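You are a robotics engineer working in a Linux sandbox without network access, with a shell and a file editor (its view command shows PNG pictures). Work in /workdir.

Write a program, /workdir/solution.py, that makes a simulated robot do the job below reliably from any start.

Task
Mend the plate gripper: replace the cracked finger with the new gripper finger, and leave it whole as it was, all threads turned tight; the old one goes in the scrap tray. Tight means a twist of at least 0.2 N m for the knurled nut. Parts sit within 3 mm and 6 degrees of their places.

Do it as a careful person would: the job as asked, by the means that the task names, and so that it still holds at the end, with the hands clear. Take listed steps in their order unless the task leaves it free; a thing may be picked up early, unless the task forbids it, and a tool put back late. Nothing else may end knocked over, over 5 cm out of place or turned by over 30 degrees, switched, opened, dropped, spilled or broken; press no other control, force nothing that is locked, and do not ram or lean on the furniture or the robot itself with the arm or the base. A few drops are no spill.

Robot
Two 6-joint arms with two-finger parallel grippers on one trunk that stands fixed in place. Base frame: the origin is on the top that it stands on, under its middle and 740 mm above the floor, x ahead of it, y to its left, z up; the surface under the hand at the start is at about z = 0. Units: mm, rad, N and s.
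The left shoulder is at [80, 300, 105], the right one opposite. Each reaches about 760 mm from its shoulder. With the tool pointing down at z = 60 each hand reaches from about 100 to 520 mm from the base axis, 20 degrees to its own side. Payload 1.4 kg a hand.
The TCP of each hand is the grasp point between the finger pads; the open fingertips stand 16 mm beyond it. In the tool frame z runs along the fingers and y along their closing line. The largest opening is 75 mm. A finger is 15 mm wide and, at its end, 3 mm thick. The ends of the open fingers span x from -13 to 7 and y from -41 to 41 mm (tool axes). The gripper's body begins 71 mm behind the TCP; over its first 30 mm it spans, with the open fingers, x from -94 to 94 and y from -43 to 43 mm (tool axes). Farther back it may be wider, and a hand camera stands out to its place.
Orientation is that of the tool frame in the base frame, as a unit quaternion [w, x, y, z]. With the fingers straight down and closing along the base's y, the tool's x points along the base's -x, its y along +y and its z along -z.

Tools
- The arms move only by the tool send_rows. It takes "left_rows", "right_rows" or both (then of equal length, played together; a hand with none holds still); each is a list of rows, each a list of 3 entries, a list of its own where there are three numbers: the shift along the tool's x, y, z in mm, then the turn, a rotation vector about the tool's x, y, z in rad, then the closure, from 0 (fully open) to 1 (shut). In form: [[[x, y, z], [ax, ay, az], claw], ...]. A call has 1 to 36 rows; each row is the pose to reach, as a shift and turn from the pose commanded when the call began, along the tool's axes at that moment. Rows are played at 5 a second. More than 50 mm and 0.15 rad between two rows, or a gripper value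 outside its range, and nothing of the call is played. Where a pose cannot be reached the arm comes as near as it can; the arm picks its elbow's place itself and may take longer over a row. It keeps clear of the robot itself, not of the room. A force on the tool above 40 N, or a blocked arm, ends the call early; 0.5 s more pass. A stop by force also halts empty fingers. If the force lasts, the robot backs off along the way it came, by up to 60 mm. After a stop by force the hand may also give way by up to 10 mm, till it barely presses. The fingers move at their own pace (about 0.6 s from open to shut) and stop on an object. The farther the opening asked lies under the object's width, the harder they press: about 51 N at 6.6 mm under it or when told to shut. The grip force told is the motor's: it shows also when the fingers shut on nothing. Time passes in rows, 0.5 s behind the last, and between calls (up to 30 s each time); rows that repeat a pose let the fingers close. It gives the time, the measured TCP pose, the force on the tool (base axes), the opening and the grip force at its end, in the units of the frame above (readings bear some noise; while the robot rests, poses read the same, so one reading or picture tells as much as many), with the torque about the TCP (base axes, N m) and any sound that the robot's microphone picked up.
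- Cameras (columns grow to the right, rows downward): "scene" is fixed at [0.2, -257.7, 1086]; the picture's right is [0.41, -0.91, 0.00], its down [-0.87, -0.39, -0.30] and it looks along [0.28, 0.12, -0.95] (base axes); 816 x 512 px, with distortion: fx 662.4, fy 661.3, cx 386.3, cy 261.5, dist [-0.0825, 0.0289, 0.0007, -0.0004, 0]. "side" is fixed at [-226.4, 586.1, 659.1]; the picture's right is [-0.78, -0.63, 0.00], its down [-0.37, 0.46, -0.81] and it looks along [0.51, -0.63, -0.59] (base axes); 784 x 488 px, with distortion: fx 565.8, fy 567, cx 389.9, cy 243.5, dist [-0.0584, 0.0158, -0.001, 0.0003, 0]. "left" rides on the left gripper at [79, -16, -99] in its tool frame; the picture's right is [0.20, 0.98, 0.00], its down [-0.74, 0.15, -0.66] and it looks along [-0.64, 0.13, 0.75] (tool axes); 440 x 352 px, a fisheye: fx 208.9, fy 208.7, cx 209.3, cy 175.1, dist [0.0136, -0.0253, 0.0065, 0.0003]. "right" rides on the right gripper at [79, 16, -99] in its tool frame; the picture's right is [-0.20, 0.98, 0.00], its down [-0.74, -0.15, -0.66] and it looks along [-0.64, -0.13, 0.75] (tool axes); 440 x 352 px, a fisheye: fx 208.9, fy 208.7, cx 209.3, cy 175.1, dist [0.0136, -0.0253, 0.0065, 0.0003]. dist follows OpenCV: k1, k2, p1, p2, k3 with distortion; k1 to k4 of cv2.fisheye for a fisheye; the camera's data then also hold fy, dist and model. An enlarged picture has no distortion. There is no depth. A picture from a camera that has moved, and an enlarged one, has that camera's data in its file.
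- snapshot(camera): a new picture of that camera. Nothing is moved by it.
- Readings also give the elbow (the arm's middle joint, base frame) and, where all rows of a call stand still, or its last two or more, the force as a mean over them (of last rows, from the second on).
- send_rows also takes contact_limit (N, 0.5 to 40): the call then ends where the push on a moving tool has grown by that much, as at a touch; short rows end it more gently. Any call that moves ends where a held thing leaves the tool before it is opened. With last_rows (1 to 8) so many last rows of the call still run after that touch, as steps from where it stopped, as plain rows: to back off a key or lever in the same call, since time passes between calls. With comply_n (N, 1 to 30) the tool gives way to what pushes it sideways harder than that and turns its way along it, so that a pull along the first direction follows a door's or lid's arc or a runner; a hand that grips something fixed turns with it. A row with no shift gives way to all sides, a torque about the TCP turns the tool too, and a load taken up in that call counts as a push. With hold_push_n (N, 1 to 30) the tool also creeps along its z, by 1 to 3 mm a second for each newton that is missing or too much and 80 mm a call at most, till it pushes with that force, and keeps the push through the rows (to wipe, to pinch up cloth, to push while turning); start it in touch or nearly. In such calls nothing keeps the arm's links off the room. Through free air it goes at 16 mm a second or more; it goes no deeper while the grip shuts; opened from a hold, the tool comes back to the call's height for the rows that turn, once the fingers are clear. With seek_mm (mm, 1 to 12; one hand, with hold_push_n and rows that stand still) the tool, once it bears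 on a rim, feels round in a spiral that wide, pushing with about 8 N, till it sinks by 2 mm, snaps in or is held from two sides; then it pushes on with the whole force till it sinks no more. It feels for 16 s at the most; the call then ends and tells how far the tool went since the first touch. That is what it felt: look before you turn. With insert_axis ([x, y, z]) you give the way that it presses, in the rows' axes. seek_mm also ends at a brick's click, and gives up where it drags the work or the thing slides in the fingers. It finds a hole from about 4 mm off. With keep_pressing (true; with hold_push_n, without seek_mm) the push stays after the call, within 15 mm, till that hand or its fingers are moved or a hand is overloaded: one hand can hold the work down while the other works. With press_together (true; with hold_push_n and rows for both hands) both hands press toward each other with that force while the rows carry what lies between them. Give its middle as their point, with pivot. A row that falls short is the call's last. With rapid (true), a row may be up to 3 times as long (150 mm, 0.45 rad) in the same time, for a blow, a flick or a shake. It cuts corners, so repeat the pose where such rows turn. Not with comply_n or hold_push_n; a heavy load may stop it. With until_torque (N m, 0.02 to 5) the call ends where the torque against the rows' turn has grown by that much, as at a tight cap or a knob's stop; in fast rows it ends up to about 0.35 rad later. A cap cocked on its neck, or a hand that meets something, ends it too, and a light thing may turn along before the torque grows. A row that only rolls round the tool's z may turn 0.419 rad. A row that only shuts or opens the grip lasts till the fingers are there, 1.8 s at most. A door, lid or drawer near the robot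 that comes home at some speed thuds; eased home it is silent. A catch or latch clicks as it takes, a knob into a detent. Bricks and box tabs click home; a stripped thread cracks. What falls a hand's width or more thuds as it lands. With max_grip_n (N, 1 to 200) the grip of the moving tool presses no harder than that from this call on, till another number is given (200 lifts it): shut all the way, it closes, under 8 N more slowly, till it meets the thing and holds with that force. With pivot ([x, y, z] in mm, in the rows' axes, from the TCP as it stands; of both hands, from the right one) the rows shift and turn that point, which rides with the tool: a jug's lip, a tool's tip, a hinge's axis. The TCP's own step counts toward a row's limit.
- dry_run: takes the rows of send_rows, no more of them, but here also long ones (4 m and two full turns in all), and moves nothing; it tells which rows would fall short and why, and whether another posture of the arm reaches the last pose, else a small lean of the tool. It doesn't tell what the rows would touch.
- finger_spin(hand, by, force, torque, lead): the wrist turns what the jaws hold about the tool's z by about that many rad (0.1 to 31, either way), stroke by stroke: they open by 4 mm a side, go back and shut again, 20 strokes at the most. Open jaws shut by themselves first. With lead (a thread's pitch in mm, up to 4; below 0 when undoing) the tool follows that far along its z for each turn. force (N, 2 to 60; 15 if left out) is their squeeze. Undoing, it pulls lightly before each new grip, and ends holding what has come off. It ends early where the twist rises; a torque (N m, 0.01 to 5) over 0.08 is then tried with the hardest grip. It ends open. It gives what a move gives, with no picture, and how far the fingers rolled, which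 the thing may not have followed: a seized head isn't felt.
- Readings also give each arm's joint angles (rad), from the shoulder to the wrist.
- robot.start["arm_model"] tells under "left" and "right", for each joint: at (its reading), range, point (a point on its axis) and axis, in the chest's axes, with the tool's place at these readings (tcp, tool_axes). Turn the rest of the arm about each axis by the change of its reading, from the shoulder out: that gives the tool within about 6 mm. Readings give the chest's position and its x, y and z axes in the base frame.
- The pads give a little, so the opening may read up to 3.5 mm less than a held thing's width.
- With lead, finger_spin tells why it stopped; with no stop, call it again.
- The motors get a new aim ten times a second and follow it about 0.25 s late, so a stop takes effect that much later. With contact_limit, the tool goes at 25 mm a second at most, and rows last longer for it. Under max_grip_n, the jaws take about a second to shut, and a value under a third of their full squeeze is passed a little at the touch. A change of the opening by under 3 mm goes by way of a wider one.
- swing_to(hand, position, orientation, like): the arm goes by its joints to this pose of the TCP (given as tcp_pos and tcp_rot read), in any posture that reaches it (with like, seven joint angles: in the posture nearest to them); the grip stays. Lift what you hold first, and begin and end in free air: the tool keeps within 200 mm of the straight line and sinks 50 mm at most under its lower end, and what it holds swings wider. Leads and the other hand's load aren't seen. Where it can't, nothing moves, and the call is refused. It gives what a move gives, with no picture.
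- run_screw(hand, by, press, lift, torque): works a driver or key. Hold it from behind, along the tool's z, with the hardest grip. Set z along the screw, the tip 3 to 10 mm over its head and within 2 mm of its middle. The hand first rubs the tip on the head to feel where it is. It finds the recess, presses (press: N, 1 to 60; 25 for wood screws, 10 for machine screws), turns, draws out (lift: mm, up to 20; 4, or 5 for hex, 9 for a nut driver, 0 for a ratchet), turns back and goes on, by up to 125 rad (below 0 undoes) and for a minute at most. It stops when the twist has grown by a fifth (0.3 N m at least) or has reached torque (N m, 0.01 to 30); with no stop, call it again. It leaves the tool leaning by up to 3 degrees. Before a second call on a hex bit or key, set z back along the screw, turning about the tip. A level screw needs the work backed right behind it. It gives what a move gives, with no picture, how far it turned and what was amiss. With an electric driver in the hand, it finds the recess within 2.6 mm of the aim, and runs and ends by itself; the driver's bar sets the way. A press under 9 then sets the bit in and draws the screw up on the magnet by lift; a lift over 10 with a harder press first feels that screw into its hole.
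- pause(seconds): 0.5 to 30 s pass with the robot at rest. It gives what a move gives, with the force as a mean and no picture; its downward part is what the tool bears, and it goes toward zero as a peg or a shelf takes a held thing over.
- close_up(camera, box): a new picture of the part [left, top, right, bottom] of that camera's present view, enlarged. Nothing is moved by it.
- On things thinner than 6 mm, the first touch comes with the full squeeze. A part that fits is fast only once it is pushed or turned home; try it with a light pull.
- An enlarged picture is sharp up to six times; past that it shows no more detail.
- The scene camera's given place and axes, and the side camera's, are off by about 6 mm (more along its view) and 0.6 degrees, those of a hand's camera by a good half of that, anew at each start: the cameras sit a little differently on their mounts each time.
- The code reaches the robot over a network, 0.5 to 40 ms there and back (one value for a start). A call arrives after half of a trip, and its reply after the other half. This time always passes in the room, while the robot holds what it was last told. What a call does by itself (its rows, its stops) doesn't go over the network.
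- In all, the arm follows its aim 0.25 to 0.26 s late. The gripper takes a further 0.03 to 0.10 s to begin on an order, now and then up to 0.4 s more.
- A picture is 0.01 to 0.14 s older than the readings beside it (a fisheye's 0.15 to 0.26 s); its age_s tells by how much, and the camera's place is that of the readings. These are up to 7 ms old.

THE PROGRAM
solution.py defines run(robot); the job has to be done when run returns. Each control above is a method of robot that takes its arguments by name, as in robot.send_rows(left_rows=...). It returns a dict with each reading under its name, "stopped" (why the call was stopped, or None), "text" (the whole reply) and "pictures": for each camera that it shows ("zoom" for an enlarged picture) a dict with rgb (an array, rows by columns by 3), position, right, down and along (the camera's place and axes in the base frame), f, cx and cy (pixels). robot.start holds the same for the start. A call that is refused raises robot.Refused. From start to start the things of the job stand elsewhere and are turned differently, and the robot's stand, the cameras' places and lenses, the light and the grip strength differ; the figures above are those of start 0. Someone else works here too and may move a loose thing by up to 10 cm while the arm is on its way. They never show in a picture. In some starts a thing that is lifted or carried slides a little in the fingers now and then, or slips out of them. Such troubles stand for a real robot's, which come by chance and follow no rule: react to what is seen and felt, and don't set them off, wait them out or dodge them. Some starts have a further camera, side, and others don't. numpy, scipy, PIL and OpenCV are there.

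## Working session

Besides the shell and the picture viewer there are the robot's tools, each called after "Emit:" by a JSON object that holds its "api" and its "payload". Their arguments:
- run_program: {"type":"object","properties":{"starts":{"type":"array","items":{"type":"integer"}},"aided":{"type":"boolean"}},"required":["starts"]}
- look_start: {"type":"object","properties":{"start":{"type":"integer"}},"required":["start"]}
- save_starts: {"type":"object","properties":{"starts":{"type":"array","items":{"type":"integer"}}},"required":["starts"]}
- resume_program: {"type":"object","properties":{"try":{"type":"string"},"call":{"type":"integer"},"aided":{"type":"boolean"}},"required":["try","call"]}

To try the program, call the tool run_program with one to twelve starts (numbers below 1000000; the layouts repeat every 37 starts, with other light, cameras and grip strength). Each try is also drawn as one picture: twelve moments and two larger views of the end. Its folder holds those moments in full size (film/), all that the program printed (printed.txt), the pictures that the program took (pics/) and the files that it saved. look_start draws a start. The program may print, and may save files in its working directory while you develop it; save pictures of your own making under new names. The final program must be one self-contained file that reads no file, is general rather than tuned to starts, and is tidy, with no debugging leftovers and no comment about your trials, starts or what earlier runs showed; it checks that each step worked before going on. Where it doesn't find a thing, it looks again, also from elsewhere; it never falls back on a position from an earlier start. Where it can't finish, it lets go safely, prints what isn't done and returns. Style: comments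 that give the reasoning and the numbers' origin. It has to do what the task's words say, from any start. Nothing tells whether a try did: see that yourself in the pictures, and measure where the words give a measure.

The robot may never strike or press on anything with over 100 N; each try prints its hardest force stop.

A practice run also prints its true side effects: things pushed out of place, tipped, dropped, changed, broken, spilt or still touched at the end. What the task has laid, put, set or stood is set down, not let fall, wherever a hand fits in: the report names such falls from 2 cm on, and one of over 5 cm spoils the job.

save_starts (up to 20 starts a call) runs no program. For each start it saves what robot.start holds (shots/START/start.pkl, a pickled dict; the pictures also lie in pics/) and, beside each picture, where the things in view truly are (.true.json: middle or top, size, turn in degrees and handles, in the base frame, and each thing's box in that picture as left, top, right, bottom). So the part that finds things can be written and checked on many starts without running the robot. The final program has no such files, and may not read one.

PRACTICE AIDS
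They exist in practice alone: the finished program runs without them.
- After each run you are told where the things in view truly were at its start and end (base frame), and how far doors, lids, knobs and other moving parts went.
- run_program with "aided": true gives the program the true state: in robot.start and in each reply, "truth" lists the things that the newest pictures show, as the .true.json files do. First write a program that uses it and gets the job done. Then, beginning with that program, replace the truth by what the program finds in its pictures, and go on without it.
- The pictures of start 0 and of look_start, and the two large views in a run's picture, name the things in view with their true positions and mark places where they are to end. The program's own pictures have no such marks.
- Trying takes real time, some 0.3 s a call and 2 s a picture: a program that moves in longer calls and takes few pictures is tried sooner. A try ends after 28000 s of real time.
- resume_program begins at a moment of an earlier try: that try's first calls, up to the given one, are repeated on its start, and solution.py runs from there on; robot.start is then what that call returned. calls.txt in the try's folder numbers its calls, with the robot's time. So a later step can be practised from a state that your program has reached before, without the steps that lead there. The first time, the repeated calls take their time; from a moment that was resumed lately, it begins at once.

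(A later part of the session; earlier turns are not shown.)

```bash
cd /workdir && cat src/e_eyes.py
```

```text
# ---------------------------------------------------------------- looking

def spots(view, camera, colour, size):
    """The pixels round which a patch of that colour, about size mm wide, is likeliest.
    Light and glare change how far a colour lies from the table's, but hardly in which direction."""
    def tone(rgb):
        logs = np.log(np.asarray(rgb, np.float32) + DARK_LEVEL)
        return logs - 0.75 * logs.mean(-1, keepdims=True)  # brightness counts less than hue

    uv = view.pixels(apply(inv(camera), TABLE_GRID))
    columns, rows = uv[view.shows(uv)].astype(int).T
    way = tone(colour) - tone(TABLE)
    seen = (tone(view.rgb) - tone(np.median(view.rgb[rows, columns], axis=0))) / norm(way)
    along = seen @ unit(way)
    like = np.maximum(np.minimum(along, 1) - norm(seen - along[..., None] * unit(way), axis=-1), 0)
    return peaks(like, size * view.f / camera[2, 3])


def peaks(picture, size):
    soft = cv2.GaussianBlur(picture, (0, 0), max(0.8, size / 3))
    width = 2 * int(max(size / 2, 4)) + 1
    rows, columns = np.nonzero((soft >= cv2.dilate(soft, np.ones((width, width)))) & (soft > 0.03))
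    return np.c_[columns, rows][np.argsort(-soft[rows, columns])]


def on_level(view, camera, uv, height):
    """Where the ray of a pixel meets a level plane; camera is the camera's true pose."""
    ray = camera[:3, :3] @ view.rays(uv)[0]
    return camera[:3, 3] + ray * (height - camera[2, 3]) / min(ray[2], -1e-3)


# The part of the table that the arms can work on.
TABLE_GRID = np.array([[x, y, 0] for x in range(80, 561, 20) for y in range(-480, 481, 20)], float)


class Thing:
    """A shape with its pose in the base frame, or in the tool's while a hand holds it.
    margin is the room to leave for what is not known of its place."""

    def __init__(self, name, solids, spacing, margin=0.0, glossy=False):
        self.name, self.solids, self.shape, self.margin = name, solids, Shape(solids, spacing, glossy), margin
        self.T, self.holder = None, None

    def where(self):
        return self.T if self.holder is None else self.holder.tool() @ self.T

    def centre(self):
        return apply(self.where(), self.shape.middle)


class Part(Thing):
    """A thing that belongs at pose seat on the plate gripper. It can lie on the table with any of the
    rolls about its x axis, the right way up first. grips are the tool's poses on it, in groups that are
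    equally good, the best first."""

    def __init__(self, name, solids, seat, rolls, grips):
        super().__init__(name, solids, 2.0, glossy=True)
        self.seat, self.grips, self.stances = seat, grips, []
        for roll in rolls:
            rolled = apply(nudge([0, 0, 0, roll, 0, 0]), self.shape.corners)
            self.stances.append(nudge(np.r_[-(rolled.max(0) + rolled.min(0))[:2] / 2, -rolled[:, 2].min(), roll, 0, 0]))

    def stance(self):
        """The stance nearest to its present pose."""
        return max(self.stances, key=lambda stance: stance[2, :3] @ self.where()[2, :3])

    def width(self, grip):
        """What the jaws, which are 15 mm wide, hold at that grip."""
        points = apply(inv(grip), self.shape.points)
        return np.ptp(points[np.abs(points[:, 0]) < 7.5, 1])

    def opening(self, grip):
        return self.width(grip) + 18  # 9 mm a side allow for the arm's errors away from the plate gripper


def side_grips(x, y, thickness, heights, rolls):
    """Across a flat part, from either end; a leaning tool reaches farther out."""
    return [[nudge([x, y, thickness / 2, -roll, 0, 0]) @ downward((0, 0, z - thickness / 2), yaw, pitch)
             for yaw in (0, np.pi)] for roll in rolls for pitch in (0, 0.25, -0.25, 0.5) for z in heights]


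class Bench:
    """What is known of the things on the table, and the ways of finding out more."""

    def __init__(self, robot):
        self.robot = robot
        self.arms = [Arm(robot, "right"), Arm(robot, "left")]
        self.unit = Thing("plate gripper", unit_solids(), 3.0)
        self.rest = Thing("spares rest", rest_solids(), 3.0, 1)
        self.tray = Thing("scrap tray", tray_solids(), 4.0, 2)
        self.leaflet = Thing("leaflet", leaflet_solids(), 12.0, 6)
        self.fixtures = Thing("robot", robot_solids(), 50.0, 15)
        self.fixtures.T = np.eye(4)
        # The jaws' tips are 14 mm beyond the TCP: they stay 4.5 mm above the nut's underside and 2 mm
        # above the clamp's. A finger pivots in the jaws unless it is held at its centre of mass;
        # it is held deep in them where there is room below it.
        nut_grips = [[downward((0, 0, NUT_GRIP), yaw) for yaw in np.arange(12) * np.pi / 6]]
        self.nut, self.other_nut = [Part(name, nut_solids(), flat(0, y, NUT_SEAT), (0, np.pi / 2, np.pi), nut_grips)
                                    for name, y in (("knurled nut", 0), ("other knurled nut", SPAN))]
        rolls = (0, np.pi / 2, -np.pi / 2, np.pi)
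        self.clamp = Part("clamp", clamp_solids(), flat(0, 0, CLAMP_SEAT), rolls[:2],
                          side_grips(PIN / 2, 0, CLAMP_THICK, [16.2], rolls[:2]))
        self.old, self.new = [Part(name, finger_solids(*colours), flat(0, 0, FINGER_SEAT), rolls,
                                   side_grips(-57.5, -2, FINGER_THICK, [8.4, 16.2], rolls))
                              for name, colours in (("cracked finger", (STEEL, BROWN)), ("new finger", (WHITE, BLUE)))]
        self.parts = [self.nut, self.clamp, self.old, self.new]
        self.things = [self.unit, self.other_nut, self.fixtures, self.leaflet, self.tray, self.rest] + self.parts
        self.scene = View(robot.start["pictures"]["scene"])
        self.overhead = self.scene.pose  # the scene camera's true pose

    def seat(self, part):
        return self.unit.T @ part.seat

    def on_stud(self, T):
        return norm((T - self.unit.T)[:2, 3]) < 5 and FINGER_SEAT - 5 < T[2, 3] < STUD_TOP + 5

    def seated(self, part, height=0.0):
        """Is it on its stud and its pin, and down to that height? The nut is round, so its yaw doesn't count."""
        off = twist(inv(raised(self.seat(part), height)) @ part.where())
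        return norm(off[:2]) < 2.5 and off[2] < 2 and (tilt(part.where()) if part is self.nut else norm(off[3:])) < 0.07

    def around(self, camera, subject, arm=None):
        """What may hide the subject or lie behind it, in the axes of an arm's camera or the scene's."""
        back = inv(camera)
        others = [(t.shape, back @ t.where()) for t in self.things if t is not subject and t.T is not None]
        if arm:
            return others + [(Shape(jaw_solids(arm.opening) + PALM, 500), inv(arm.eye))]
        return others + [(Shape(a.solids(), 500), back) for a in self.arms]

    def picture(self, camera):
        return View(self.robot.snapshot(camera=camera)["pictures"][camera])

    def enlarged(self, points, arm=None, grain=0.67):
        """An enlarged picture of some points, given in the axes of an arm's camera or the scene's, with
        pixels grain mm wide. Finer ones would only show what the solids leave out, such as the nut's knurls."""
        lens = arm.lens if arm else self.scene
        size, uv = np.array(lens.rgb.shape[1::-1]), lens.pixels(points)
        low = np.clip(uv.min(0) - 20, 0, size - 70)
        box = np.r_[low, np.clip(uv.max(0) + 20, low + 70, size)].astype(int).tolist()
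        picture = self.robot.close_up(camera=arm.side if arm else "scene", box=box)["pictures"]["zoom"]
        return View(picture, points[:, 2].mean() / grain)

    # -- with the scene camera

    def hunt(self, thing, shape, point, stances, reach):
        """The best fit of a shape within reach mm of a point, at any yaw. A stance is its pose about that point."""
        back = inv(self.overhead)
        radius = norm(apply(stances[0], shape.corners)[:, :2], axis=1).max()
        view = self.enlarged(apply(back, point + lathe(0, 0, (radius + reach / 2, 0))))
        n = int(np.pi * radius * view.f / (4.5 * norm(apply(back, point)))) + 1  # its ends are within 4.5 px of a guess
        guesses = [back @ flat(*point, 2 * np.pi * k / n) @ stance for stance in stances for k in range(n)]
        # The camera's given place is off by about 8 mm and 0.01 rad until the plate gripper has been seen.
        spread = [20, 20, 8, 0.01, 0.01, 0.2] if thing is self.unit else [20, 20, 2, 0.01, 0.01, 0.2]
        return best_fit(view, shape, guesses, back @ pose(point), reach, spread,
                        self.around(self.overhead, thing), self.overhead[2, :3])

    def search(self, thing, colour, size, mark, reach, shape=None):
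        """Finds a thing that stands on the table by a patch of colour, size mm wide, at its point mark."""
        view = self.picture("scene")
        others = [other for other in self.around(self.overhead, thing) if not other[0].glossy]  # parts may lie on it
        best, tried = None, 0
        for uv in spots(view, self.overhead, colour, size):
            point = on_level(view, self.overhead, uv, mark[2])
            hidden = np.isfinite(cast(others, view.rays(uv), self.overhead[2, :3])[0][0])
            if hidden or norm((TABLE_GRID - point)[:, :2], axis=1).min() > 150:
                continue
            fit, tried = self.hunt(thing, shape or thing.shape, point, [pose(-np.array(mark))], reach), tried + 1
            if fit and fit.share > 0.5 and fit.count > 50 and (best is None or fit.share > best.share):
                best = fit
            if tried == 5 or best and best.share > 0.6:
                break
        if best:
            thing.T = self.rested(thing, self.overhead @ best.T)
            if thing is self.unit:
                self.overhead = thing.T @ inv(best.T)
        return best is not None

    def find_unit(self):
        whole = self.unit.solids + [(apply(part.seat, corners), colours) for part in (
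            self.old, self.clamp, self.nut, self.other_nut) for corners, colours in part.solids]
        return self.search(self.unit, YELLOW[0], 80, (72, SPAN / 2, 62), 30, Shape(whole, 10))

    def find_leaflet(self):
        return self.search(self.leaflet, PAPER, 250, (-20, 0, 135), 150)

    def find_tray(self):
        return self.search(self.tray, RED[0], 110, (0, 0, 15), 40)

    def find_rest(self):
        return self.search(self.rest, WHITE[0], 60, (0, 0, 5), 45)

    def find_spare(self):
        if self.find_rest():
            fit = self.hunt(self.new, self.new.shape, self.rest.T[:3, 3] + [0, 0, REST_TOP],
                            self.new.stances[:1], 10)
            if fit and fit.share > 0.4:
                self.new.T = self.overhead @ fit.T
                return True
        return False

    def rested(self, part, T):
        """Where a part comes to lie that is let down at pose T: its middle sinks as low as it can."""
        if part not in self.parts:
            return flat(*T[:2, 3], 0, heading(T))
        if self.on_stud(T) and T[2, 2] > 0.9:
            return T
        middle = apply(T, part.shape.middle)
        points = apply(T, part.shape.points)
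        aside = points[:, :2] - middle[:2]
        # Seen from far above, and 2 mm within its outline, lest it is hung on something that it lies next to.
        above = pose((*middle[:2], 1e4))
        rays = unit(np.c_[aside - 2 * unit(aside), np.full(len(points), -1e4)])
        under = [(t.shape, inv(above) @ t.T) for t in self.things if t is not part and t.T is not None and not t.holder]
        ground = np.maximum(1e4 + cast(under, rays, np.array([0, 0, 1]))[0] * rays[:, 2], 0)
        rise, along_x, along_y = linprog([1, 0, 0], -np.c_[np.ones(len(points)), aside], points[:, 2] - ground,
                                         bounds=[(None, None), (-0.6, 0.6), (-0.6, 0.6)]).x
        return pose(middle + [0, 0, rise], turn([np.arctan(along_y), -np.arctan(along_x), 0])) @ pose(-middle) @ T

    def confirm(self, thing, T):
        """The fit of a thing in the scene's picture, if it lies at pose T to within 12 mm."""
        back = inv(self.overhead)
        fit = best_fit(self.enlarged(apply(back @ T, thing.shape.corners)), thing.shape, [back @ T],
                       back @ pose(apply(T, thing.shape.middle)), 12, [8, 8, 2, 0.02, 0.02, 0.1],
                       self.around(self.overhead, thing), self.overhead[2, :3])
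        return fit if fit and fit.share > 0.45 else None

    def find_part(self, part, last):
        """Finds a part that was last at that pose: under that, or where the scene has changed."""
        view = self.picture("scene")
        change = norm(np.log((view.rgb + float(DARK_LEVEL)) / (self.first_scene.rgb + float(DARK_LEVEL))), axis=-1)
        size = np.ptp(part.shape.corners[:, 0]) / 2
        uv = peaks(np.minimum(change, 0.5) - 0.08, size * view.f / self.overhead[2, 3])
        points, origin = [apply(last, part.shape.middle)], self.overhead[:3, 3]
        if len(uv):
            depth = cast(self.around(self.overhead, part), view.rays(uv), self.overhead[2, :3])[0]
            rays = view.rays(uv) @ self.overhead[:3, :3].T
            seen = origin + rays * np.minimum(depth, -origin[2] / rays[:, 2])[:, None]
            points += sorted(seen[seen[:, 2] < 80], key=lambda point: norm(point - points[0]))[:8]
        fits = [self.confirm(part, self.seat(part))] if norm((last - self.unit.T)[:2, 3]) < 30 else []
        for point in points:
            if any(fit and fit.share > 0.7 for fit in fits):
                break
            level = self.rested(part, flat(*point, heading(last)) @ part.stances[0])
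            point = np.r_[point[:2], apply(level, part.shape.middle)[2] - part.shape.middle[2]]
            fit = self.hunt(part, part.shape, point, part.stances, 10 + size / 2)
            if fit and fit.share > 0.3:
                fits.append(self.confirm(part, self.rested(part, self.overhead @ fit.T)))
        best = max(filter(None, fits), key=lambda fit: fit.share * np.sqrt(fit.count), default=None)
        if best:
            part.T = self.rested(part, self.overhead @ best.T)
        return best is not None

    # -- with a hand's camera

    def calibrate_eye(self, arm):
        """Finds the hand camera's place on its mount from the outline of the open jaws."""
        given = inv(arm.eye)
        view = self.enlarged(apply(given, [[0, -45, -25], [0, 45, -25], [-30, 0, 0], [30, 0, 20]]), arm, 0.5)
        jaws, palm = Shape(jaw_solids(75), 2), [(Shape(PALM, 500), given)]
        # It is off by about 2 mm across its view and 5 mm along it, which is 4 % of the jaws' distance.
        guess = slide(Outline(view, jaws, given, palm, -given[:3, 2]), given, 0.08, scales=np.arange(0.85, 1.16, 0.03))
        fit = Fit([view], jaws, guess, given, [2.5, 2.5, 6] + [0.006] * 3, np.eye(4), palm, -given[:3, 2])
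        if fit.share > 0.75:  # one jaw alone would give a half
            arm.eye = inv(fit.T)
        return fit.share > 0.75

    def locate(self, arm, close_views):
        """Corrects the arm's pose by the plate gripper, which is screwed down and level."""
        camera = arm.camera()
        prior = inv(camera) @ self.unit.T
        others, up = self.around(camera, self.unit, arm), prior[:3, 2]
        if len(Outline(arm.lens, self.unit.shape, prior, others, up).points) < 200:
            return False
        view = self.picture(arm.side)
        outline = Outline(view, self.unit.shape, prior, others, up)
        # An arm's readings are up to 6 degrees off at first, and under 2 once it has seen the unit.
        searches = [(0.04,)] * arm.calibrated + [(0.16, (-0.08, 0, 0.08), (0.93, 1, 1.07))]
        for search in searches:
            fit = Fit([view] + close_views, self.unit.shape, slide(outline, prior, *search), prior,
                      [20] * 3 + [0.1] * 3, prior, others, up)
            if fit.share > 0.55:
                tool = self.unit.T @ inv(fit.T) @ inv(arm.eye)
                G = adjoint(pose(-tool[:3, 3]) @ self.unit.T)
                arm.learn(tool, G @ inv(fit.info + np.eye(6) * 1e-3) @ G.T + np.diag([0.1] * 3 + [0.001] * 3) ** 2)
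                return True
        return False

    def measure(self, arm, thing, view):
        """Fits a thing to the hand's picture, near where it is thought to lie or to be held."""
        camera = arm.camera()
        T, prior = inv(camera) @ thing.where(), None
        # The picture tells little of a small part's distance, so what is known besides has to fix that.
        if thing.holder:  # it may have slid a little along the pads or pivoted between them
            frame, prior = inv(arm.eye) @ nudge([0, 0, 0, np.pi / 2, 0, 0]), inv(arm.eye) @ thing.held
            spread = [3, 1, 1, 0.03, 0.03, 0.03] if thing is self.nut else [3, 1.5, 1.5, 0.04, 0.04, 0.15]
        elif self.on_stud(thing.T):
            frame, prior, spread = T, T, [0.6, 0.6, 4, 0.03, 0.03, 0.05]
        else:
            frame, spread = inv(camera) @ pose(thing.centre()), [8, 8, 1, 0.02, 0.02, 0.15]
        step = 3 / norm(np.ptp(thing.shape.corners, axis=0) / 2)  # moves its ends by 3 mm
        turns = [0] if thing is self.nut else range(-4, 5)
        guesses = [frame @ flat(0, 0, 0, k * step) @ inv(frame) @ T for k in turns]
        fit = best_fit(view, thing.shape, guesses, frame, 12, spread, self.around(camera, thing, arm), camera[2, :3], prior)
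        if fit is None or fit.share < 0.45:
            return False
        thing.T = (arm.eye if thing.holder else camera) @ fit.T
        return True

    def look(self, arm, thing=None):
        """Sets an arm, and a thing, right by the hand's camera; tells whether that or else the unit was seen."""
        arm.read(self.robot.pause(seconds=0.5))  # the arm creeps on by up to 2 mm after a move
        if not thing:
            return self.locate(arm, [])
        view = self.enlarged(apply(inv(arm.camera()) @ thing.where(), thing.shape.corners), arm, 0.5 + thing.margin / 3)
        self.locate(arm, [view])
        return self.measure(arm, thing, view)
```

```bash
cd /workdir && cat src/f_plan.py src/g_hands.py
```

```text
# ---------------------------------------------------------------- getting about

HOVER = 30  # a hand looks from this far above its work: the jaws' tips then clear a part by 10 mm or more
FLOAT = 10  # a deep grip's tips touch the ground 6 mm before the part does
# What a plan leaves unused of each joint's range, for corrections by the camera (rad).
SPARE_RANGE = np.array([0.05, 0.05, 0.1, 0.02, 0.05, 0.15])


class Planner(Bench):
    """Chooses grips, places and routes that keep the hand clear of everything."""

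    def room(self, points, besides=None):
        """How far some points keep from the things that stand about, up to 50 mm; the table doesn't count."""
        return min(t.shape.room(apply(inv(t.T), points), 50 + t.margin) - t.margin for t in self.things
                   if t.T is not None and t.holder is None and t is not besides)

    def clear(self, arm, tool, opening, part):
        """Can the hand be there, on that part, with its joints and its jaws free?"""
        outward = unit((tool[:3, 3] - arm.base)[:2]) @ tool[:2, 2]
        # A quick test first: upright, the tool reaches 450 mm from the arm's base; leaning, 350 mm a rad more.
        if (tool[2, 2] > -0.4 or arm.distance(tool[:3, 3]) > 460 + 400 * outward
                or abs(wrapped(arm.bearing(tool[:3, 3]) - heading(tool) + np.pi)) > 2.2):
            return False
        q, points = arm.joints(tool), apply(tool, arm.hull(opening))
        return (q is not None and (np.minimum(q - arm.low, arm.high - q) > SPARE_RANGE).all()
                and min(points[:, 2].min(), self.room(points, part)) > 1)

    def serves(self, arm, part, grip, T):
        """Can that arm hold the part so at pose T, lift it straight off, and get away from the tall things?"""
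        opening = part.opening(grip)
        return (all(self.clear(arm, raised(T @ grip, height), opening, part) for height in (0, self.lift_off(T)))
                and self.room(apply(raised(T @ grip, 100), arm.hull(opening)), part) > 18)

    def lift_off(self, T):
        """How far a part at pose T has to rise to be free of the stud or the ground."""
        return STUD_TOP + 5 - T[2, 3] if self.on_stud(T) else 15

    def free_places(self, part, near, yaws):
        """Poses on the bare table, away from the robot's post, with 35 mm all round for the jaws; nearest first."""
        for point in TABLE_GRID[np.argsort(norm((TABLE_GRID - near)[:, :2], axis=1))]:
            if norm(point) > 190 and self.room(point[None] + [0, 0, 3], part) > 45:
                for yaw in yaws:
                    T = flat(*point, yaw) @ part.stance()
                    if self.room(apply(T, part.shape.points), part) > 35:
                        yield T

    def options(self, part):
        """All ways of holding a part: the best grips first, each with the nearer arm first."""
        arms = sorted(self.arms, key=lambda arm: arm.distance(self.unit.T[:3, 3]))
        return [(arm, grip) for group in part.grips for arm in arms for grip in group]

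    def plan(self, part, goals, float_by):
        """An arm, a grip and the pose to take the part to: a goal, or else a place on the table from
        which another grip or the other arm gets it there. The jaws may let go float_by above a goal."""
        def reaching(options, T, height=0):
            return (option for option in options if self.serves(option[0], part, option[1], raised(T, height)))

        givers = [(part.holder, inv(part.T))] if part.holder else list(reaching(self.options(part), part.T))
        if not givers:
            raise Trouble("no hand gets at the %s" % part.name)
        for giver in givers:
            for goal in goals:
                if any(reaching([giver], goal, float_by)):
                    return giver + (goal, True)
        takers = [option for option in self.options(part) if any(any(reaching([option], goal, float_by)) for goal in goals)]
        between = (part.centre() + apply(goals[0], part.shape.middle)) / 2
        yaws = heading(part.where()) + np.array([0, 1, -1, 2, -2, 3, -3, 4, -4, 5, -5, 6]) * np.pi / 6
        for place in self.free_places(part, between, yaws) if takers else ():
            giver = next(reaching(givers, place, FLOAT), None)
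            if giver and any(reaching(takers, place)):
                return giver + (place, False)
        raise Trouble("no way was found to carry the %s" % part.name)

    def route(self, arm, goal):
        """Joint angles of the lowest free way to a pose: up, across and down, and where
        something tall is in the way, round it at a fixed distance from the arm's base."""
        points = arm.hull(arm.opening)
        if arm.load:
            points = np.vstack([points, apply(arm.load.T, arm.load.shape.points[::3])])
        # Friction lets a moving hand stray by some 8 mm, and an arm that has not seen the unit is 15 mm off.
        need = min(14 if arm.calibrated else 28, self.room(apply(raised(arm.tool(), 190 - arm.height()), points)) - 3)

        def drawn_in(T, radius):
            return pose(unit((T[:3, 3] - arm.base) * [1, 1, 0]) * (radius - arm.distance(T[:3, 3]))) @ T

        def free(q):
            placed = apply(arm.tool(q), points)
            return min(placed[:, 2].min(), self.room(placed)) > need

        start, last = arm.tool(), arm.joints(goal)
        last = arm.joints(goal, lean=True) if last is None else last
        for radius in (None, 220, 320) if last is not None else ():
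            for height in np.arange(min(start[2, 3], goal[2, 3]), 190, 10):
                ends = [raised(T, max(height - T[2, 3], 0)) for T in (start, goal)]
                poses = [ends[0]] + [drawn_in(T, radius) for T in ends if radius] + [ends[1]]
                corners = [arm.joints(T, arm.q if k < len(poses) / 2 else last, True) for k, T in enumerate(poses)]
                if all(q is not None and free(q) for q in corners) and all(
                        free(q) for a, b in zip(corners, corners[1:]) for q in arm.between(a, b, 20)):
                    return corners + [last]
        return None

    def travel(self, arm, goal):
        corners = self.route(arm, goal)
        if corners is None:
            raise Trouble("the %s hand has no free way" % arm.side)
        # The arm follows 0.25 s late: it is given a row more at each corner, so as not to cut it.
        path = [q for a, b in zip([arm.q] + corners, corners) for q in arm.between(a, b, 24 if arm.load else 36) + [b]]
        if arm.follow(path):
            raise Lost(None)

    def park(self, arm):
        """Swings an arm out to its own side as far as it can, where it hides nothing and leaves the other one room."""
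        for bearing in np.sign(arm.base[1]) * np.array([1.4, 1.0, 0.6, 0.3, 0]):
            goal = flat(*arm.base, bearing) @ downward((220, 0, 130))
            if norm(gap(arm.tool(), goal)[:3]) < 30:
                return
            if self.route(arm, goal):
                return self.travel(arm, goal)

    def use(self, arm):
        """Makes way for an arm. The first time, it finds out how its camera and its joints are off."""
        for other in self.arms:
            if other is not arm:
                self.park(other)
        bearing = arm.bearing(self.unit.T[:3, 3])
        reach = np.clip(arm.distance(self.unit.T[:3, 3]) - 30, 220, 330)
        eye_known = arm.calibrated
        for aside, back in ((0, 0), (0.25, 30), (-0.25, 30), (0, 70)):
            if arm.calibrated:
                return
            eye_known = eye_known or self.calibrate_eye(arm)
            self.travel(arm, flat(*arm.base, bearing + aside) @ downward((reach - back, 0, 135), -2 * aside))
            arm.calibrated = eye_known and self.look(arm)
        if not arm.calibrated:
            raise Trouble("the %s hand's camera doesn't find the plate gripper" % arm.side)

    def survey(self):
        """Finds everything with the scene camera, the arms first drawn in and then swung aside."""
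        for arm in self.arms:
            arm.go(flat(*arm.base, arm.bearing(arm.tool()[:3, 3])) @ downward((220, 0, 135)), 150)
        self.find_unit()
        self.find_leaflet()
        for arm in self.arms:
            self.park(arm)
        if self.unit.T is None and not self.find_unit():
            raise Trouble("the plate gripper was not found")
        for part in (self.nut, self.other_nut, self.clamp, self.old):
            part.T = self.seat(part)
        if self.leaflet.T is None:
            self.find_leaflet()
        for find, thing in ((self.find_tray, self.tray), (self.find_spare, self.new)):
            if not (find() or find()):
                raise Trouble("the %s was not found" % thing.name)
        self.first_scene = self.picture("scene")

    def review(self, lost):
        """With the arms out of the way, finds the lost thing again, and whatever else has moved."""
        finders = {self.leaflet: self.find_leaflet, self.tray: self.find_tray, self.rest: self.find_rest}
        loose = [t for t in list(finders) + self.parts
                 if t.T is not None and not t.holder and (t is lost or not self.on_stud(t.T))]
        last = {thing: thing.T for thing in loose}
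        if lost in self.parts and not lost.holder:
            lost.T = None
        for arm in self.arms:
            if arm.height() < 110:
                arm.go(raised(arm.tool(), 30), 40)
            self.park(arm)
        for thing in loose:
            if thing.T is not None:
                fit = self.confirm(thing, self.rested(thing, thing.T))
                thing.T = self.rested(thing, self.overhead @ fit.T) if fit else None
        for thing in loose:
            if thing.T is None and not (finders[thing]() if thing in finders else self.find_part(thing, last[thing])):
                if thing is lost:
                    raise Trouble("the %s was not found again" % thing.name)
                thing.T = last[thing]  # it may just be hidden; a hand looks again before it touches it


# ---------------------------------------------------------------- handling parts

class Handler(Planner):
    """Takes parts up, carries them and puts them down or on, looking before and after each move."""

    def expect(self, arm, thing):
        if not self.look(arm, thing):
            raise Lost(thing)

    def close_on(self, arm, part, grip):
        arm.grip(0)
        if abs(arm.opening - part.width(grip)) > 3.5:  # more than the pads give
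            arm.grip(part.opening(grip))
            raise Lost(part)

    def take(self, arm, part, grip):
        """Notes that the shut jaws hold a part; they have drawn it to their middle."""
        part.T, part.holder = inv(arm.tool()) @ part.T, arm
        part.T[1, 3] -= apply(part.T, grip[:3, 3])[1]
        part.held, arm.load, arm.held_width = part.T, part, arm.opening

    def let_go(self, arm):
        part = arm.load
        part.T, part.holder, arm.load = part.where(), None, None
        arm.relax()
        arm.grip(part.opening(inv(part.held)))

    def pick(self, arm, part, grip):
        self.use(arm)
        arm.grip(part.opening(grip))
        self.travel(arm, raised(part.T @ grip, HOVER))
        for _ in range(3):
            self.expect(arm, part)
            above = raised(part.T @ grip, HOVER - 8)
            aside = norm(gap(arm.tool(), above)[:2])
            arm.go(above)
            if aside < 4:  # else the picture was taken too far aside to trust
                break
        goal, lift = part.T @ grip, self.lift_off(part.T)
        if arm.go(goal, 40) or arm.height() > goal[2, 3] + 6:  # a jaw has landed on something
            raise Lost(part)
        arm.settle(goal, 1.0)
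        self.close_on(arm, part, grip)
        self.take(arm, part, grip)
        arm.go(raised(goal, lift + 3), 30)
        self.look(arm, part)

    def lay(self, arm, part, goal):
        """Sets the held part down on a level surface."""
        self.travel(arm, raised(goal @ inv(part.T), 22))
        self.look(arm, part)
        tool = goal @ inv(part.T)
        tips = apply(tool, arm.hull(arm.opening))[:, 2].min()
        # Aimed 3 mm too low, which is about 3 N on this soft arm, so that it surely touches.
        arm.go(raised(tool, max(apply(goal, part.shape.corners)[:, 2].min() - tips, 0) - 3), 30, hold=2)
        self.let_go(arm)
        part.T = goal
        arm.go(raised(tool, HOVER))
        self.expect(arm, part)

    def lower(self, arm, part, seat, top, aim, enough):
        """Lowers the held part over a pin whose top is at that height; tells whether it got under enough.
        A pin's chamfer catches 1.8 mm, and the gears' play may leave the hand farther off than that. The arm
        is too soft to slide a part about on the pin, so it lifts it and aims anew by what the picture shows."""
        allowance = np.zeros(6)
        for attempt in range(5):
            for height in [top + 3, aim][attempt == 0:]:
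                arm.go(moved(raised(seat, height - seat[2, 3]), allowance) @ inv(part.T), 20)
            self.look(arm, part)
            at = part.where()
            if at[2, 3] < enough:
                return True
            if abs(at[2, 3] - top) < 5:  # it stands on the pin, which tells its distance from the camera
                ray = at[:3, 3] - arm.camera()[:3, 3]
                at = pose(ray * (top - at[2, 3]) / ray[2]) @ at
                part.T = part.held = inv(arm.tool()) @ at
            allowance = np.clip(allowance + 0.7 * gap(at, seat) * [1, 1, 0, 0, 0, 1], -4, 4)
        return False

    def insert(self, arm, part, seat):
        """Lowers the held part over the stud, by the sight of both in one picture; tells whether it went on."""
        def above_stud(height):
            return raised(seat, STUD_TOP + height - seat[2, 3]) @ inv(part.T)

        self.travel(arm, above_stud(14))
        for height in (5, 3):
            self.look(arm, part)
            arm.go(above_stud(height), 20)
        # The soft arm presses with about 1 N for each mm that it is aimed too low. The nut stops on its thread.
        if self.lower(arm, part, seat, STUD_TOP, STUD_TOP - 7, STUD_TOP - 3.5) and (
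                part is self.nut or self.lower(arm, part, seat, PIN_TOP, seat[2, 3] - 5, seat[2, 3] + 3)):
            return True
        arm.go(above_stud(10), 30)
        return False

    def bring(self, part, goals, float_by):
        """Gets a part into a hand that can take it to one of the goals; gives the arm and that goal."""
        for _ in range(3):
            arm, grip, goal, final = self.plan(part, goals, float_by)
            if not part.holder:
                self.pick(arm, part, grip)
            if final:
                return arm, goal
            self.lay(arm, part, goal)
        raise Trouble("no way was found to carry the %s" % part.name)

    def set_aside(self, part):
        yaws = heading(part.where()) + np.array([0, 0.5, -0.5, 1, -1, 1.5, -1.5, 2, -2])
        arm, goal = self.bring(part, list(islice(self.free_places(part, part.centre(), yaws), 200)), FLOAT)
        self.lay(arm, part, goal)
```

```bash
cd /workdir && cat src/h_nut.py src/i_job.py; cat w/devhook.py w/trace.py w/build.sh
```

```text
# ---------------------------------------------------------------- turning a nut

PITCH = 1.0   # of the thread
THREAD = 6.2  # how far above its seat the nut comes free


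class Spanner:
    """A hand at work on a nut. It turns it in strokes about the stud, between the yaws low and high.
    The TCP lies off the wrist's axis, so all joints take part, and the camera keeps them centred."""

    def __init__(self, handler, nut):
        self.handler, self.nut, self.seat = handler, nut, handler.seat(nut)
        self.opening = nut.opening(downward((0, 0, NUT_GRIP)))
        arms = sorted(handler.arms, key=lambda arm: arm.distance(self.seat[:3, 3]))
        strokes = [(arm,) + self.widest_stroke(arm) for arm in arms]
        self.arm, self.low, self.high = max(strokes, key=lambda stroke: round(stroke[2] - stroke[1]))
        if self.high - self.low < 0.8:
            raise Trouble("no hand can turn the %s" % nut.name)
        self.rise = PITCH * (self.high - self.low) / (2 * np.pi)
        self.height = nut.T[2, 3] - self.seat[2, 3]  # of the nut above its seat

    def at(self, yaw, above=0.0):
        """The tool's pose on the nut, or so far above that."""
        return self.seat @ downward((0, 0, NUT_GRIP + self.height + above), yaw)

    def widest_stroke(self, arm):
        runs = [[]]
        for yaw in arm.bearing(self.seat[:3, 3]) - heading(self.seat) + np.arange(-2, 2, 0.1):
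            tools = [self.seat @ downward((0, 0, NUT_GRIP + height), yaw) for height in (0, 12)]
            if all(self.handler.clear(arm, tool, self.opening, self.nut) for tool in tools):
                runs[-1].append(yaw)
            else:
                runs.append([])
        run = max(runs, key=len) or [0]
        return run[0], run[-1]

    def yaw(self):
        middle = (self.low + self.high) / 2
        return middle + wrapped(heading(inv(self.seat) @ self.arm.tool()) - np.pi - middle)

    def approach(self, *yaws):
        """Looks from above at each of the yaws, as the arm's errors differ there, and goes down at the last."""
        self.handler.use(self.arm)
        self.arm.grip(self.opening)
        for yaw in yaws:
            self.handler.travel(self.arm, self.at(yaw, HOVER - 5))
            if not (self.handler.look(self.arm) or self.handler.look(self.arm)):
                raise Trouble("the %s hand's camera has lost the plate gripper" % self.arm.side)
        self.arm.go(self.at(yaws[-1]), 40)

    def swing(self, end, above=0.0, pace=0.125, **options):
        """Turns the hand to a yaw, by pace a row; gives the reason if it was stopped."""
        start = self.yaw()
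        yaws = np.linspace(start, end, int(abs(end - start) / pace) + 2)[1:]
        return self.arm.follow(self.arm.through([self.at(yaw, above) for yaw in yaws]), rapid=pace > ROW[1], **options)

    def close(self):
        self.nut.T = raised(self.seat, self.height)
        self.handler.close_on(self.arm, self.nut, downward((0, 0, NUT_GRIP)))

    def open(self):
        self.arm.relax()
        self.arm.grip(self.opening)

    def return_to(self, yaw, count):
        """Lets go and swings back for the next stroke; every fourth time the camera checks the centring."""
        self.open()
        self.swing(yaw, pace=0.3)
        if count % 4 == 3:
            self.handler.look(self.arm)
            self.arm.go(self.at(yaw), 40)

    def leave(self):
        self.open()
        self.arm.go(self.at(self.yaw(), HOVER))

    def undo(self):
        """Turns the nut off its thread, and ends holding it above the stud."""
        arm, nut = self.arm, self.nut
        self.approach(self.high, self.low)
        self.handler.look(arm)
        for count in range(int((THREAD + 3) / self.rise)):
            self.close()
            before = arm.height()
            grip = downward((0, 0, before - nut.T[2, 3]), self.low)
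            # Aimed 4 mm high, the hand pulls lightly: on its thread the nut rises by under 1.5 mm, off it by 4.
            self.swing(self.high, 4, pace=0.2)
            if arm.height() - before > 3:
                arm.go(self.at(self.high, 9), 40)
                if arm.height() - before > 6:
                    nut.T = arm.tool() @ inv(grip)
                    return self.handler.take(arm, nut, grip)
            self.height = min(self.height + self.rise, THREAD)
            self.return_to(self.low, count)
        raise Trouble("the nut doesn't come off")

    def take_up(self):
        """Turns the open hand a little the way that tightens, and shuts it. The joints' friction then
        already acts as it will in the stroke; gives the torque that it makes them show."""
        self.swing(self.high - 0.15)
        friction = self.arm.torque
        self.close()
        return friction

    def tighten(self, friction, twist, steps):
        """Turns the held nut on in small steps till it resists with that twist; gives the twist that was reached."""
        for _ in range(steps):
            # The wrist gives by 0.1 rad for each N m, so it is aimed that much farther.
            goal = self.yaw() - 0.06 - 0.1 * max(friction - self.arm.torque, 0)
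            if friction - self.arm.torque >= twist or goal < self.low - 0.1 or self.swing(goal, hold=2):
                break
        return friction - self.arm.torque

    def do_up(self, twist):
        """Turns the nut on till it resists with that twist; tells whether it came to that."""
        self.approach(self.low, self.high)
        self.handler.look(self.arm)
        for count in range(int((THREAD + 3) / self.rise)):
            friction = self.take_up()
            for _ in range(4):
                # Aimed 4 mm low, the hand presses lightly, so that the thread takes.
                if self.yaw() < self.low + 0.1 or not self.swing(self.low, -4, until_torque=twist):
                    break
                # A stop also comes of a joint that changes its way, so the twist is then measured at rest.
                if self.tighten(friction, twist, 6) >= twist:
                    return True
            self.height = max(self.height - self.rise, 0)
            self.return_to(self.high, count)
        return False


# ---------------------------------------------------------------- the job

TIGHT = 0.2  # N m, from the task


class Job(Handler):
    """Works out each next step from where the things are, so that it can carry on after a mishap."""

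    def __init__(self, robot):
        super().__init__(robot)
        self.threaded = True  # the nut is on its thread
        self.fitted = []      # the parts that were put on, and seen to sit right
        self.tight = []       # the nuts whose twist was measured

    def on_table(self, part):
        return not part.holder and self.room(apply(part.T, part.shape.points), part) > 10 and part.centre()[2] < 16

    def scrapped(self):
        if self.tray.T is None or self.old.T is None or self.old.holder:
            return False
        corners = apply(inv(self.tray.T) @ self.old.T, self.old.shape.corners)
        return (np.abs(corners) < [95, 55, 32]).all()

    def undo_nut(self):
        spanner = Spanner(self, self.nut)
        spanner.undo()
        self.threaded = False
        spanner.arm.go(raised(spanner.arm.tool(), self.lift_off(self.nut.where()) + 3), 30)
        self.look(spanner.arm, self.nut)

    def scrap(self):
        places = [flat(0, 0, TRAY_FLOOR, yaw + aside) @ self.old.stance() for aside in (0, 0.25, -0.25) for yaw in (0, np.pi)]
        arm, goal = self.bring(self.old, [self.tray.T @ place for place in places], FLOAT)
        place = inv(self.tray.T) @ goal
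        self.travel(arm, raised(goal @ inv(self.old.T), 50))
        self.expect(arm, self.tray)
        self.lay(arm, self.old, self.tray.T @ place)

    def put_on(self, part):
        if part.stance() is not part.stances[0]:
            raise Trouble("the %s lies the wrong way up" % part.name)
        yaws = np.arange(12) * np.pi / 6 if part is self.nut else [0]
        arm, seat = self.bring(part, [self.seat(part) @ flat(0, 0, 0, yaw) for yaw in yaws], 0)
        if not self.insert(arm, part, seat):
            return self.set_aside(part)  # to take it afresh
        self.let_go(arm)
        part.T = raised(seat, THREAD * (part is self.nut))
        arm.go(raised(arm.tool(), HOVER))
        self.expect(arm, part)
        if self.seated(part, THREAD * (part is self.nut)):
            self.fitted.append(part)

    def do_up_nut(self):
        self.nut.T = raised(self.seat(self.nut), THREAD)
        spanner, self.threaded = Spanner(self, self.nut), True
        tight = spanner.do_up(2 * TIGHT)  # twice what is asked, since the joints' friction varies by 0.1 N m
        spanner.leave()
        self.expect(spanner.arm, self.nut)
        if tight and self.seated(self.nut):
            self.tight.append(self.nut)
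        else:  # it has jammed or hasn't taken, and comes off again
            self.fitted.remove(self.nut)

    def check_other_nut(self):
        """All threads are to end tight. This one is turned by less than the 30 degrees that count as a change."""
        spanner = Spanner(self, self.other_nut)
        spanner.approach(spanner.high)
        self.look(spanner.arm)
        if spanner.tighten(spanner.take_up(), 1.5 * TIGHT, 6) > TIGHT:
            self.tight.append(self.other_nut)
        spanner.leave()
        if self.other_nut not in self.tight:
            raise Trouble("the other nut is loose")

    def step(self):
        """Does the next thing; tells whether there was one."""
        in_the_way = [part for part in (self.nut, self.clamp) if not self.on_table(part)]
        to_fit = [part for part in (self.new, self.clamp, self.nut) if part not in self.fitted]
        if self.threaded and self.nut not in self.fitted:
            self.undo_nut()
        elif not self.scrapped():
            self.set_aside(in_the_way[0]) if in_the_way else self.scrap()
        elif to_fit:
            self.put_on(to_fit[0])
        elif self.nut not in self.tight:
            self.do_up_nut()
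        elif self.other_nut not in self.tight:
            self.check_other_nut()
        else:
            return False
        return True

    def work(self):
        self.survey()
        for _ in range(30):  # the job has nine steps; the rest is for mishaps
            try:
                if not self.step():
                    return
            except Lost as lost:
                self.review(lost.args[0])
        raise Trouble("too much went wrong")

    def stand_down(self):
        """Sets down what is still held, and takes the hands out of the way."""
        for arm in self.arms:
            if arm.load:
                self.set_aside(arm.load)
            self.park(arm)

    def undone(self):
        checks = [(self.scrapped(), "the cracked finger is not in the tray")]
        checks += [(part in self.fitted, "the %s is not fitted" % part.name) for part in (self.new, self.clamp)]
        checks += [(nut in self.tight, "the %s is not known to be tight" % nut.name) for nut in (self.nut, self.other_nut)]
        return [text for done, text in checks if not done]


def run(robot):
    job = Job(robot)
    for stage in (job.work, job.stand_down):
        try:
            stage()
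        except (Trouble, Lost, robot.Refused) as trouble:
            print("Stopped:", trouble)
    print("Not done: " + "; ".join(job.undone()) if job.undone() else "The plate gripper is mended.")

# ======== dev hooks (not part of the final program)
import pickle as _pk, time as _time, traceback as _tb, sys as _sys
np.set_printoptions(linewidth=200,suppress=True,precision=2)
_N=[0]; _LOG=[]; _QUIET=[False]; _TRUE={}; _B=[None]
def _overlay(fit,scale=1.5):
    ims=[];k=0
    for o in fit.outlines:
        im=cv2.resize(o.view.rgb[...,::-1],None,fx=scale,fy=scale,interpolation=cv2.INTER_CUBIC)
        for p,g in zip(o.view.pixels(apply(fit.T,o.points)),fit.good[k:k+len(o.points)]):
            cv2.circle(im,tuple(np.round(((p+.5)*scale-.5)*16).astype(int)),14,(0,255,0) if g else (255,0,255),-1,cv2.LINE_AA,4)
        k+=len(o.points); ims.append(im)
    return ims[0]
def _show(fit,prior):
    _N[0]+=1
    if fit is None: print('   fit none'); return
    f=_sys._getframe(2); th=f.f_locals.get('thing'); d=twist(inv(prior)@fit.T) if prior is not None else np.zeros(6)
    print(f'   fit{_N[0]:03d} [{len(_LOG)-1}] {f.f_code.co_name} {th.name if th else ""} {fit.share:.2f}/{fit.count} d',d[:3].round(1),np.degrees(d[3:]).round(1))
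    if fit.outlines and fit.count: cv2.imwrite(f'fit{_N[0]:03d}.jpg',_overlay(fit))
_fit0=Fit.__init__
def _fit(self,views,shape,T,prior,*a,**k):
    _fit0(self,views,shape,T,prior,*a,**k)
    if not _QUIET[0]: _show(self,prior)
Fit.__init__=_fit
_best0=best_fit
def best_fit(view,shape,guesses,*a,**k):
    _QUIET[0]=True
    try: fit=_best0(view,shape,guesses,*a,**k)
    finally: _QUIET[0]=False
    _show(fit,guesses[len(guesses)//2] if len(guesses)<16 else None); return fit
def last(): return _LOG[-1][2]
def tr(name):
    b=_B[0]; out=[]
    for t in _TRUE.get('all',[]):
        if name in t['name'] and 'centre' in t: out.append((t['centre'],t['yaw'],t.get('tilt')))
    return out
def dump(b,name):
    rb=b.robot; b.robot=None
    for a in b.arms: a.robot=None
    st=dict(arms=[{k:v for k,v in a.__dict__.items() if k not in('lens','load')} for a in b.arms],things=[(t.T,None if t.holder is None else t.holder.side) for t in b.things],start=rb.start,overhead=b.overhead,
            extra={k:v for k,v in b.__dict__.items() if isinstance(v,(np.ndarray,float,int,tuple))})
    _pk.dump(st,open(name,'wb'))
    b.robot=rb
    for a in b.arms: a.robot=rb
    print('dumped',name,'at call',len(_LOG)-1+_B[1] if len(_B)>1 else len(_LOG)-1,'t',rb.clock)
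def restore(robot,name,cls):
    d=_pk.load(open(name,'rb')); robot.start=d['start']; b=cls(robot); b.__dict__.update(d['extra'])
    for a,s in zip(b.arms,d['arms']): a.__dict__.update(s); a.robot=robot
    for t,(T,h) in zip(b.things,d['things']):
        t.T=T; t.holder=None if h is None else [a for a in b.arms if a.side==h][0]
        if h: t.holder.load=t
    return b
_init0=Bench.__init__
def _init(self,robot): _init0(self,robot); _B[0]=self
Bench.__init__=_init
_CAL=[]; _learn0=Arm.learn; _follow0=Arm.follow
def _learn(self,tool,noise):
    _CAL.append(('see',self.side,self.q.copy(),tool,noise,self.opening,None if self.load is None else self.load.name)); _learn0(self,tool,noise)
def _follow(self,path,*a,**k):
    try: return _follow0(self,path,*a,**k)
    finally: _CAL.append(('go',self.side,np.array(path),self.q.copy(),self.aim.copy()))
Arm.learn=_learn; Arm.follow=_follow
class _Rec:
    def __init__(s,robot): s._r=robot; s.start=robot.start; s.Refused=robot.Refused; _LOG.append(('start',{},robot.start)); s.clock=0; _TRUE['all']=robot.start.get('truth',[])
    def __getattr__(s,n):
        def call(**k):
            try: r=getattr(s._r,n)(**k)
            except s.Refused as e:
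                print('   REFUSED',n,e); _LOG.append((n,k,('refused',str(e)))); raise
            _LOG.append((n,k,r)); s.clock=r.get('clock',s.clock)
            if s.clock>1500: print('DEV TIME CAP'); raise SystemExit
            if r.get('truth'): _TRUE['all']=r['truth']
            if n=='close_up' or n=='snapshot': r['_arms']=[(a.tool(),a.eye,a.opening) for a in _B[0].arms]; r['_things']=[(t.name,None if t.T is None else t.where()) for t in _B[0].things]
            if n not in('snapshot','close_up','dry_run'):
                extra=[l[:200] for l in r['text'].split('\n') if not l.startswith(('clock','left_','right_','chest','left joints','right joints'))]
                if extra or r['stopped']: print(f'   [{len(_LOG)-1}]','tq' if 'torque grew' in (r['stopped'] or '') else (n,s.clock,extra))
            return r
        return call
_run0=run
def run(robot):
    t=_time.process_time(); so=_sys.stdout; _sys.stdout=open('trace.txt','w')
    try: _run0(_Rec(robot))
    except SystemExit: pass
    except BaseException: print(_tb.format_exc()[-900:])
    finally:
        _sys.stdout.close(); _sys.stdout=so; print(open('trace.txt').read().strip().split('\n')[-1][:90]); _sys.stdout=open('trace.txt','a')
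        print('t',_B[0].robot.clock)
        _pk.dump(_CAL,open('cal.pkl','wb'))
        print('calls',len(_LOG)-1,'cpu %.0f'%(_time.process_time()-t))
        _pk.dump([(n,k,({a:b for a,b in r.items() if a!='pictures' or n!='send_rows'} if isinstance(r,dict) else r)) for n,k,r in _LOG],open('log.pkl','wb'))
        _sys.stdout.close(); _sys.stdout=so

# ======== dev trace
def _truth_pose(part):
    nm={'knurled nut':'knurled nut','other knurled nut':'knurled nut','clamp':'finger clamp','cracked finger':'cracked finger','new finger':'gripper finger'}.get(part.name,part.name)
    c=part.centre() if part.T is not None else np.array([250,0,0]); L=[t for t in _TRUE.get('all',[]) if t['name']==nm and 'centre' in t]
    if not L: return None
    t=min(L,key=lambda t:norm(np.array(t['centre'])-c)); return t['centre'],t['yaw'],t.get('tilt')
def _wrap(cls,name,after=None):
    f=getattr(cls,name)
    def g(self,*a,**k):
        d=' '.join(x.name if isinstance(x,Thing) else x.side if isinstance(x,Arm) else '%.2f'%x if isinstance(x,(int,float)) else '' for x in a)
        if not after: print(f'> {name} {d} t={_B[0].robot.clock}')
        try: r=f(self,*a,**k)
        except (Lost,Trouble) as e:
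            if not hasattr(e,'shown'): e.shown=1; print('!!',type(e).__name__,getattr(e.args[0],'name',e.args[0]),'in',name,_tb.extract_tb(e.__traceback__)[-1].name,'t',_B[0].robot.clock)
            raise
        if after: print(f'  {name} {d}:',after(self,r,*a))
        return r
    setattr(cls,name,g)
for _n in 'survey undo_nut set_aside scrap put_on do_up_nut check_other_nut review pick lay insert stand_down'.split(): _wrap(Job,_n)
_wrap(Job,'plan',lambda s,r,*a:(r[0].side,'final' if r[3] else 'relay',r[2][:3,3].round(),round(np.degrees(heading(r[2]))),'grip',twist(r[1]).round(1)))
_wrap(Job,'lower',lambda s,r,arm,part,seat,*a:(r,'t',s.robot.clock,twist(inv(seat)@part.where()).round(2),_truth_pose(part)))
_wrap(Job,'seated',lambda s,r,part,*a:(r,twist(inv(s.seat(part))@part.where()).round(2),_truth_pose(part)))
_wrap(Job,'find_part',lambda s,r,part,*a:(r,r and (part.centre().round(),np.degrees(twist(part.T)[3:]).round()),_truth_pose(part)))
_wrap(Spanner,'widest_stroke',lambda s,r,*a:np.round(r,1))
_sw0=Spanner.swing
def _sw(s,end,*a,**k):
    z=s.arm.height(); r=_sw0(s,end,*a,**k)
    if s.arm.claw>0.9: print('    swing to %.2f: yaw %.2f h %.1f dz %.1f M %.2f w %.1f'%(end,s.yaw(),s.height,s.arm.height()-z,s.arm.torque,s.arm.opening))
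    return r
Spanner.swing=_sw
_wrap(Spanner,'tighten',lambda s,r,*a:'%.2f h%.1f'%(r,s.height))
#!/bin/bash
# usage: w/build.sh extra.py...  -> solution.py = src/*.py + extras
cd /workdir; cat src/[a-z]_*.py "$@" > solution.py; python3 -c "import ast;ast.parse(open('solution.py').read())"
```

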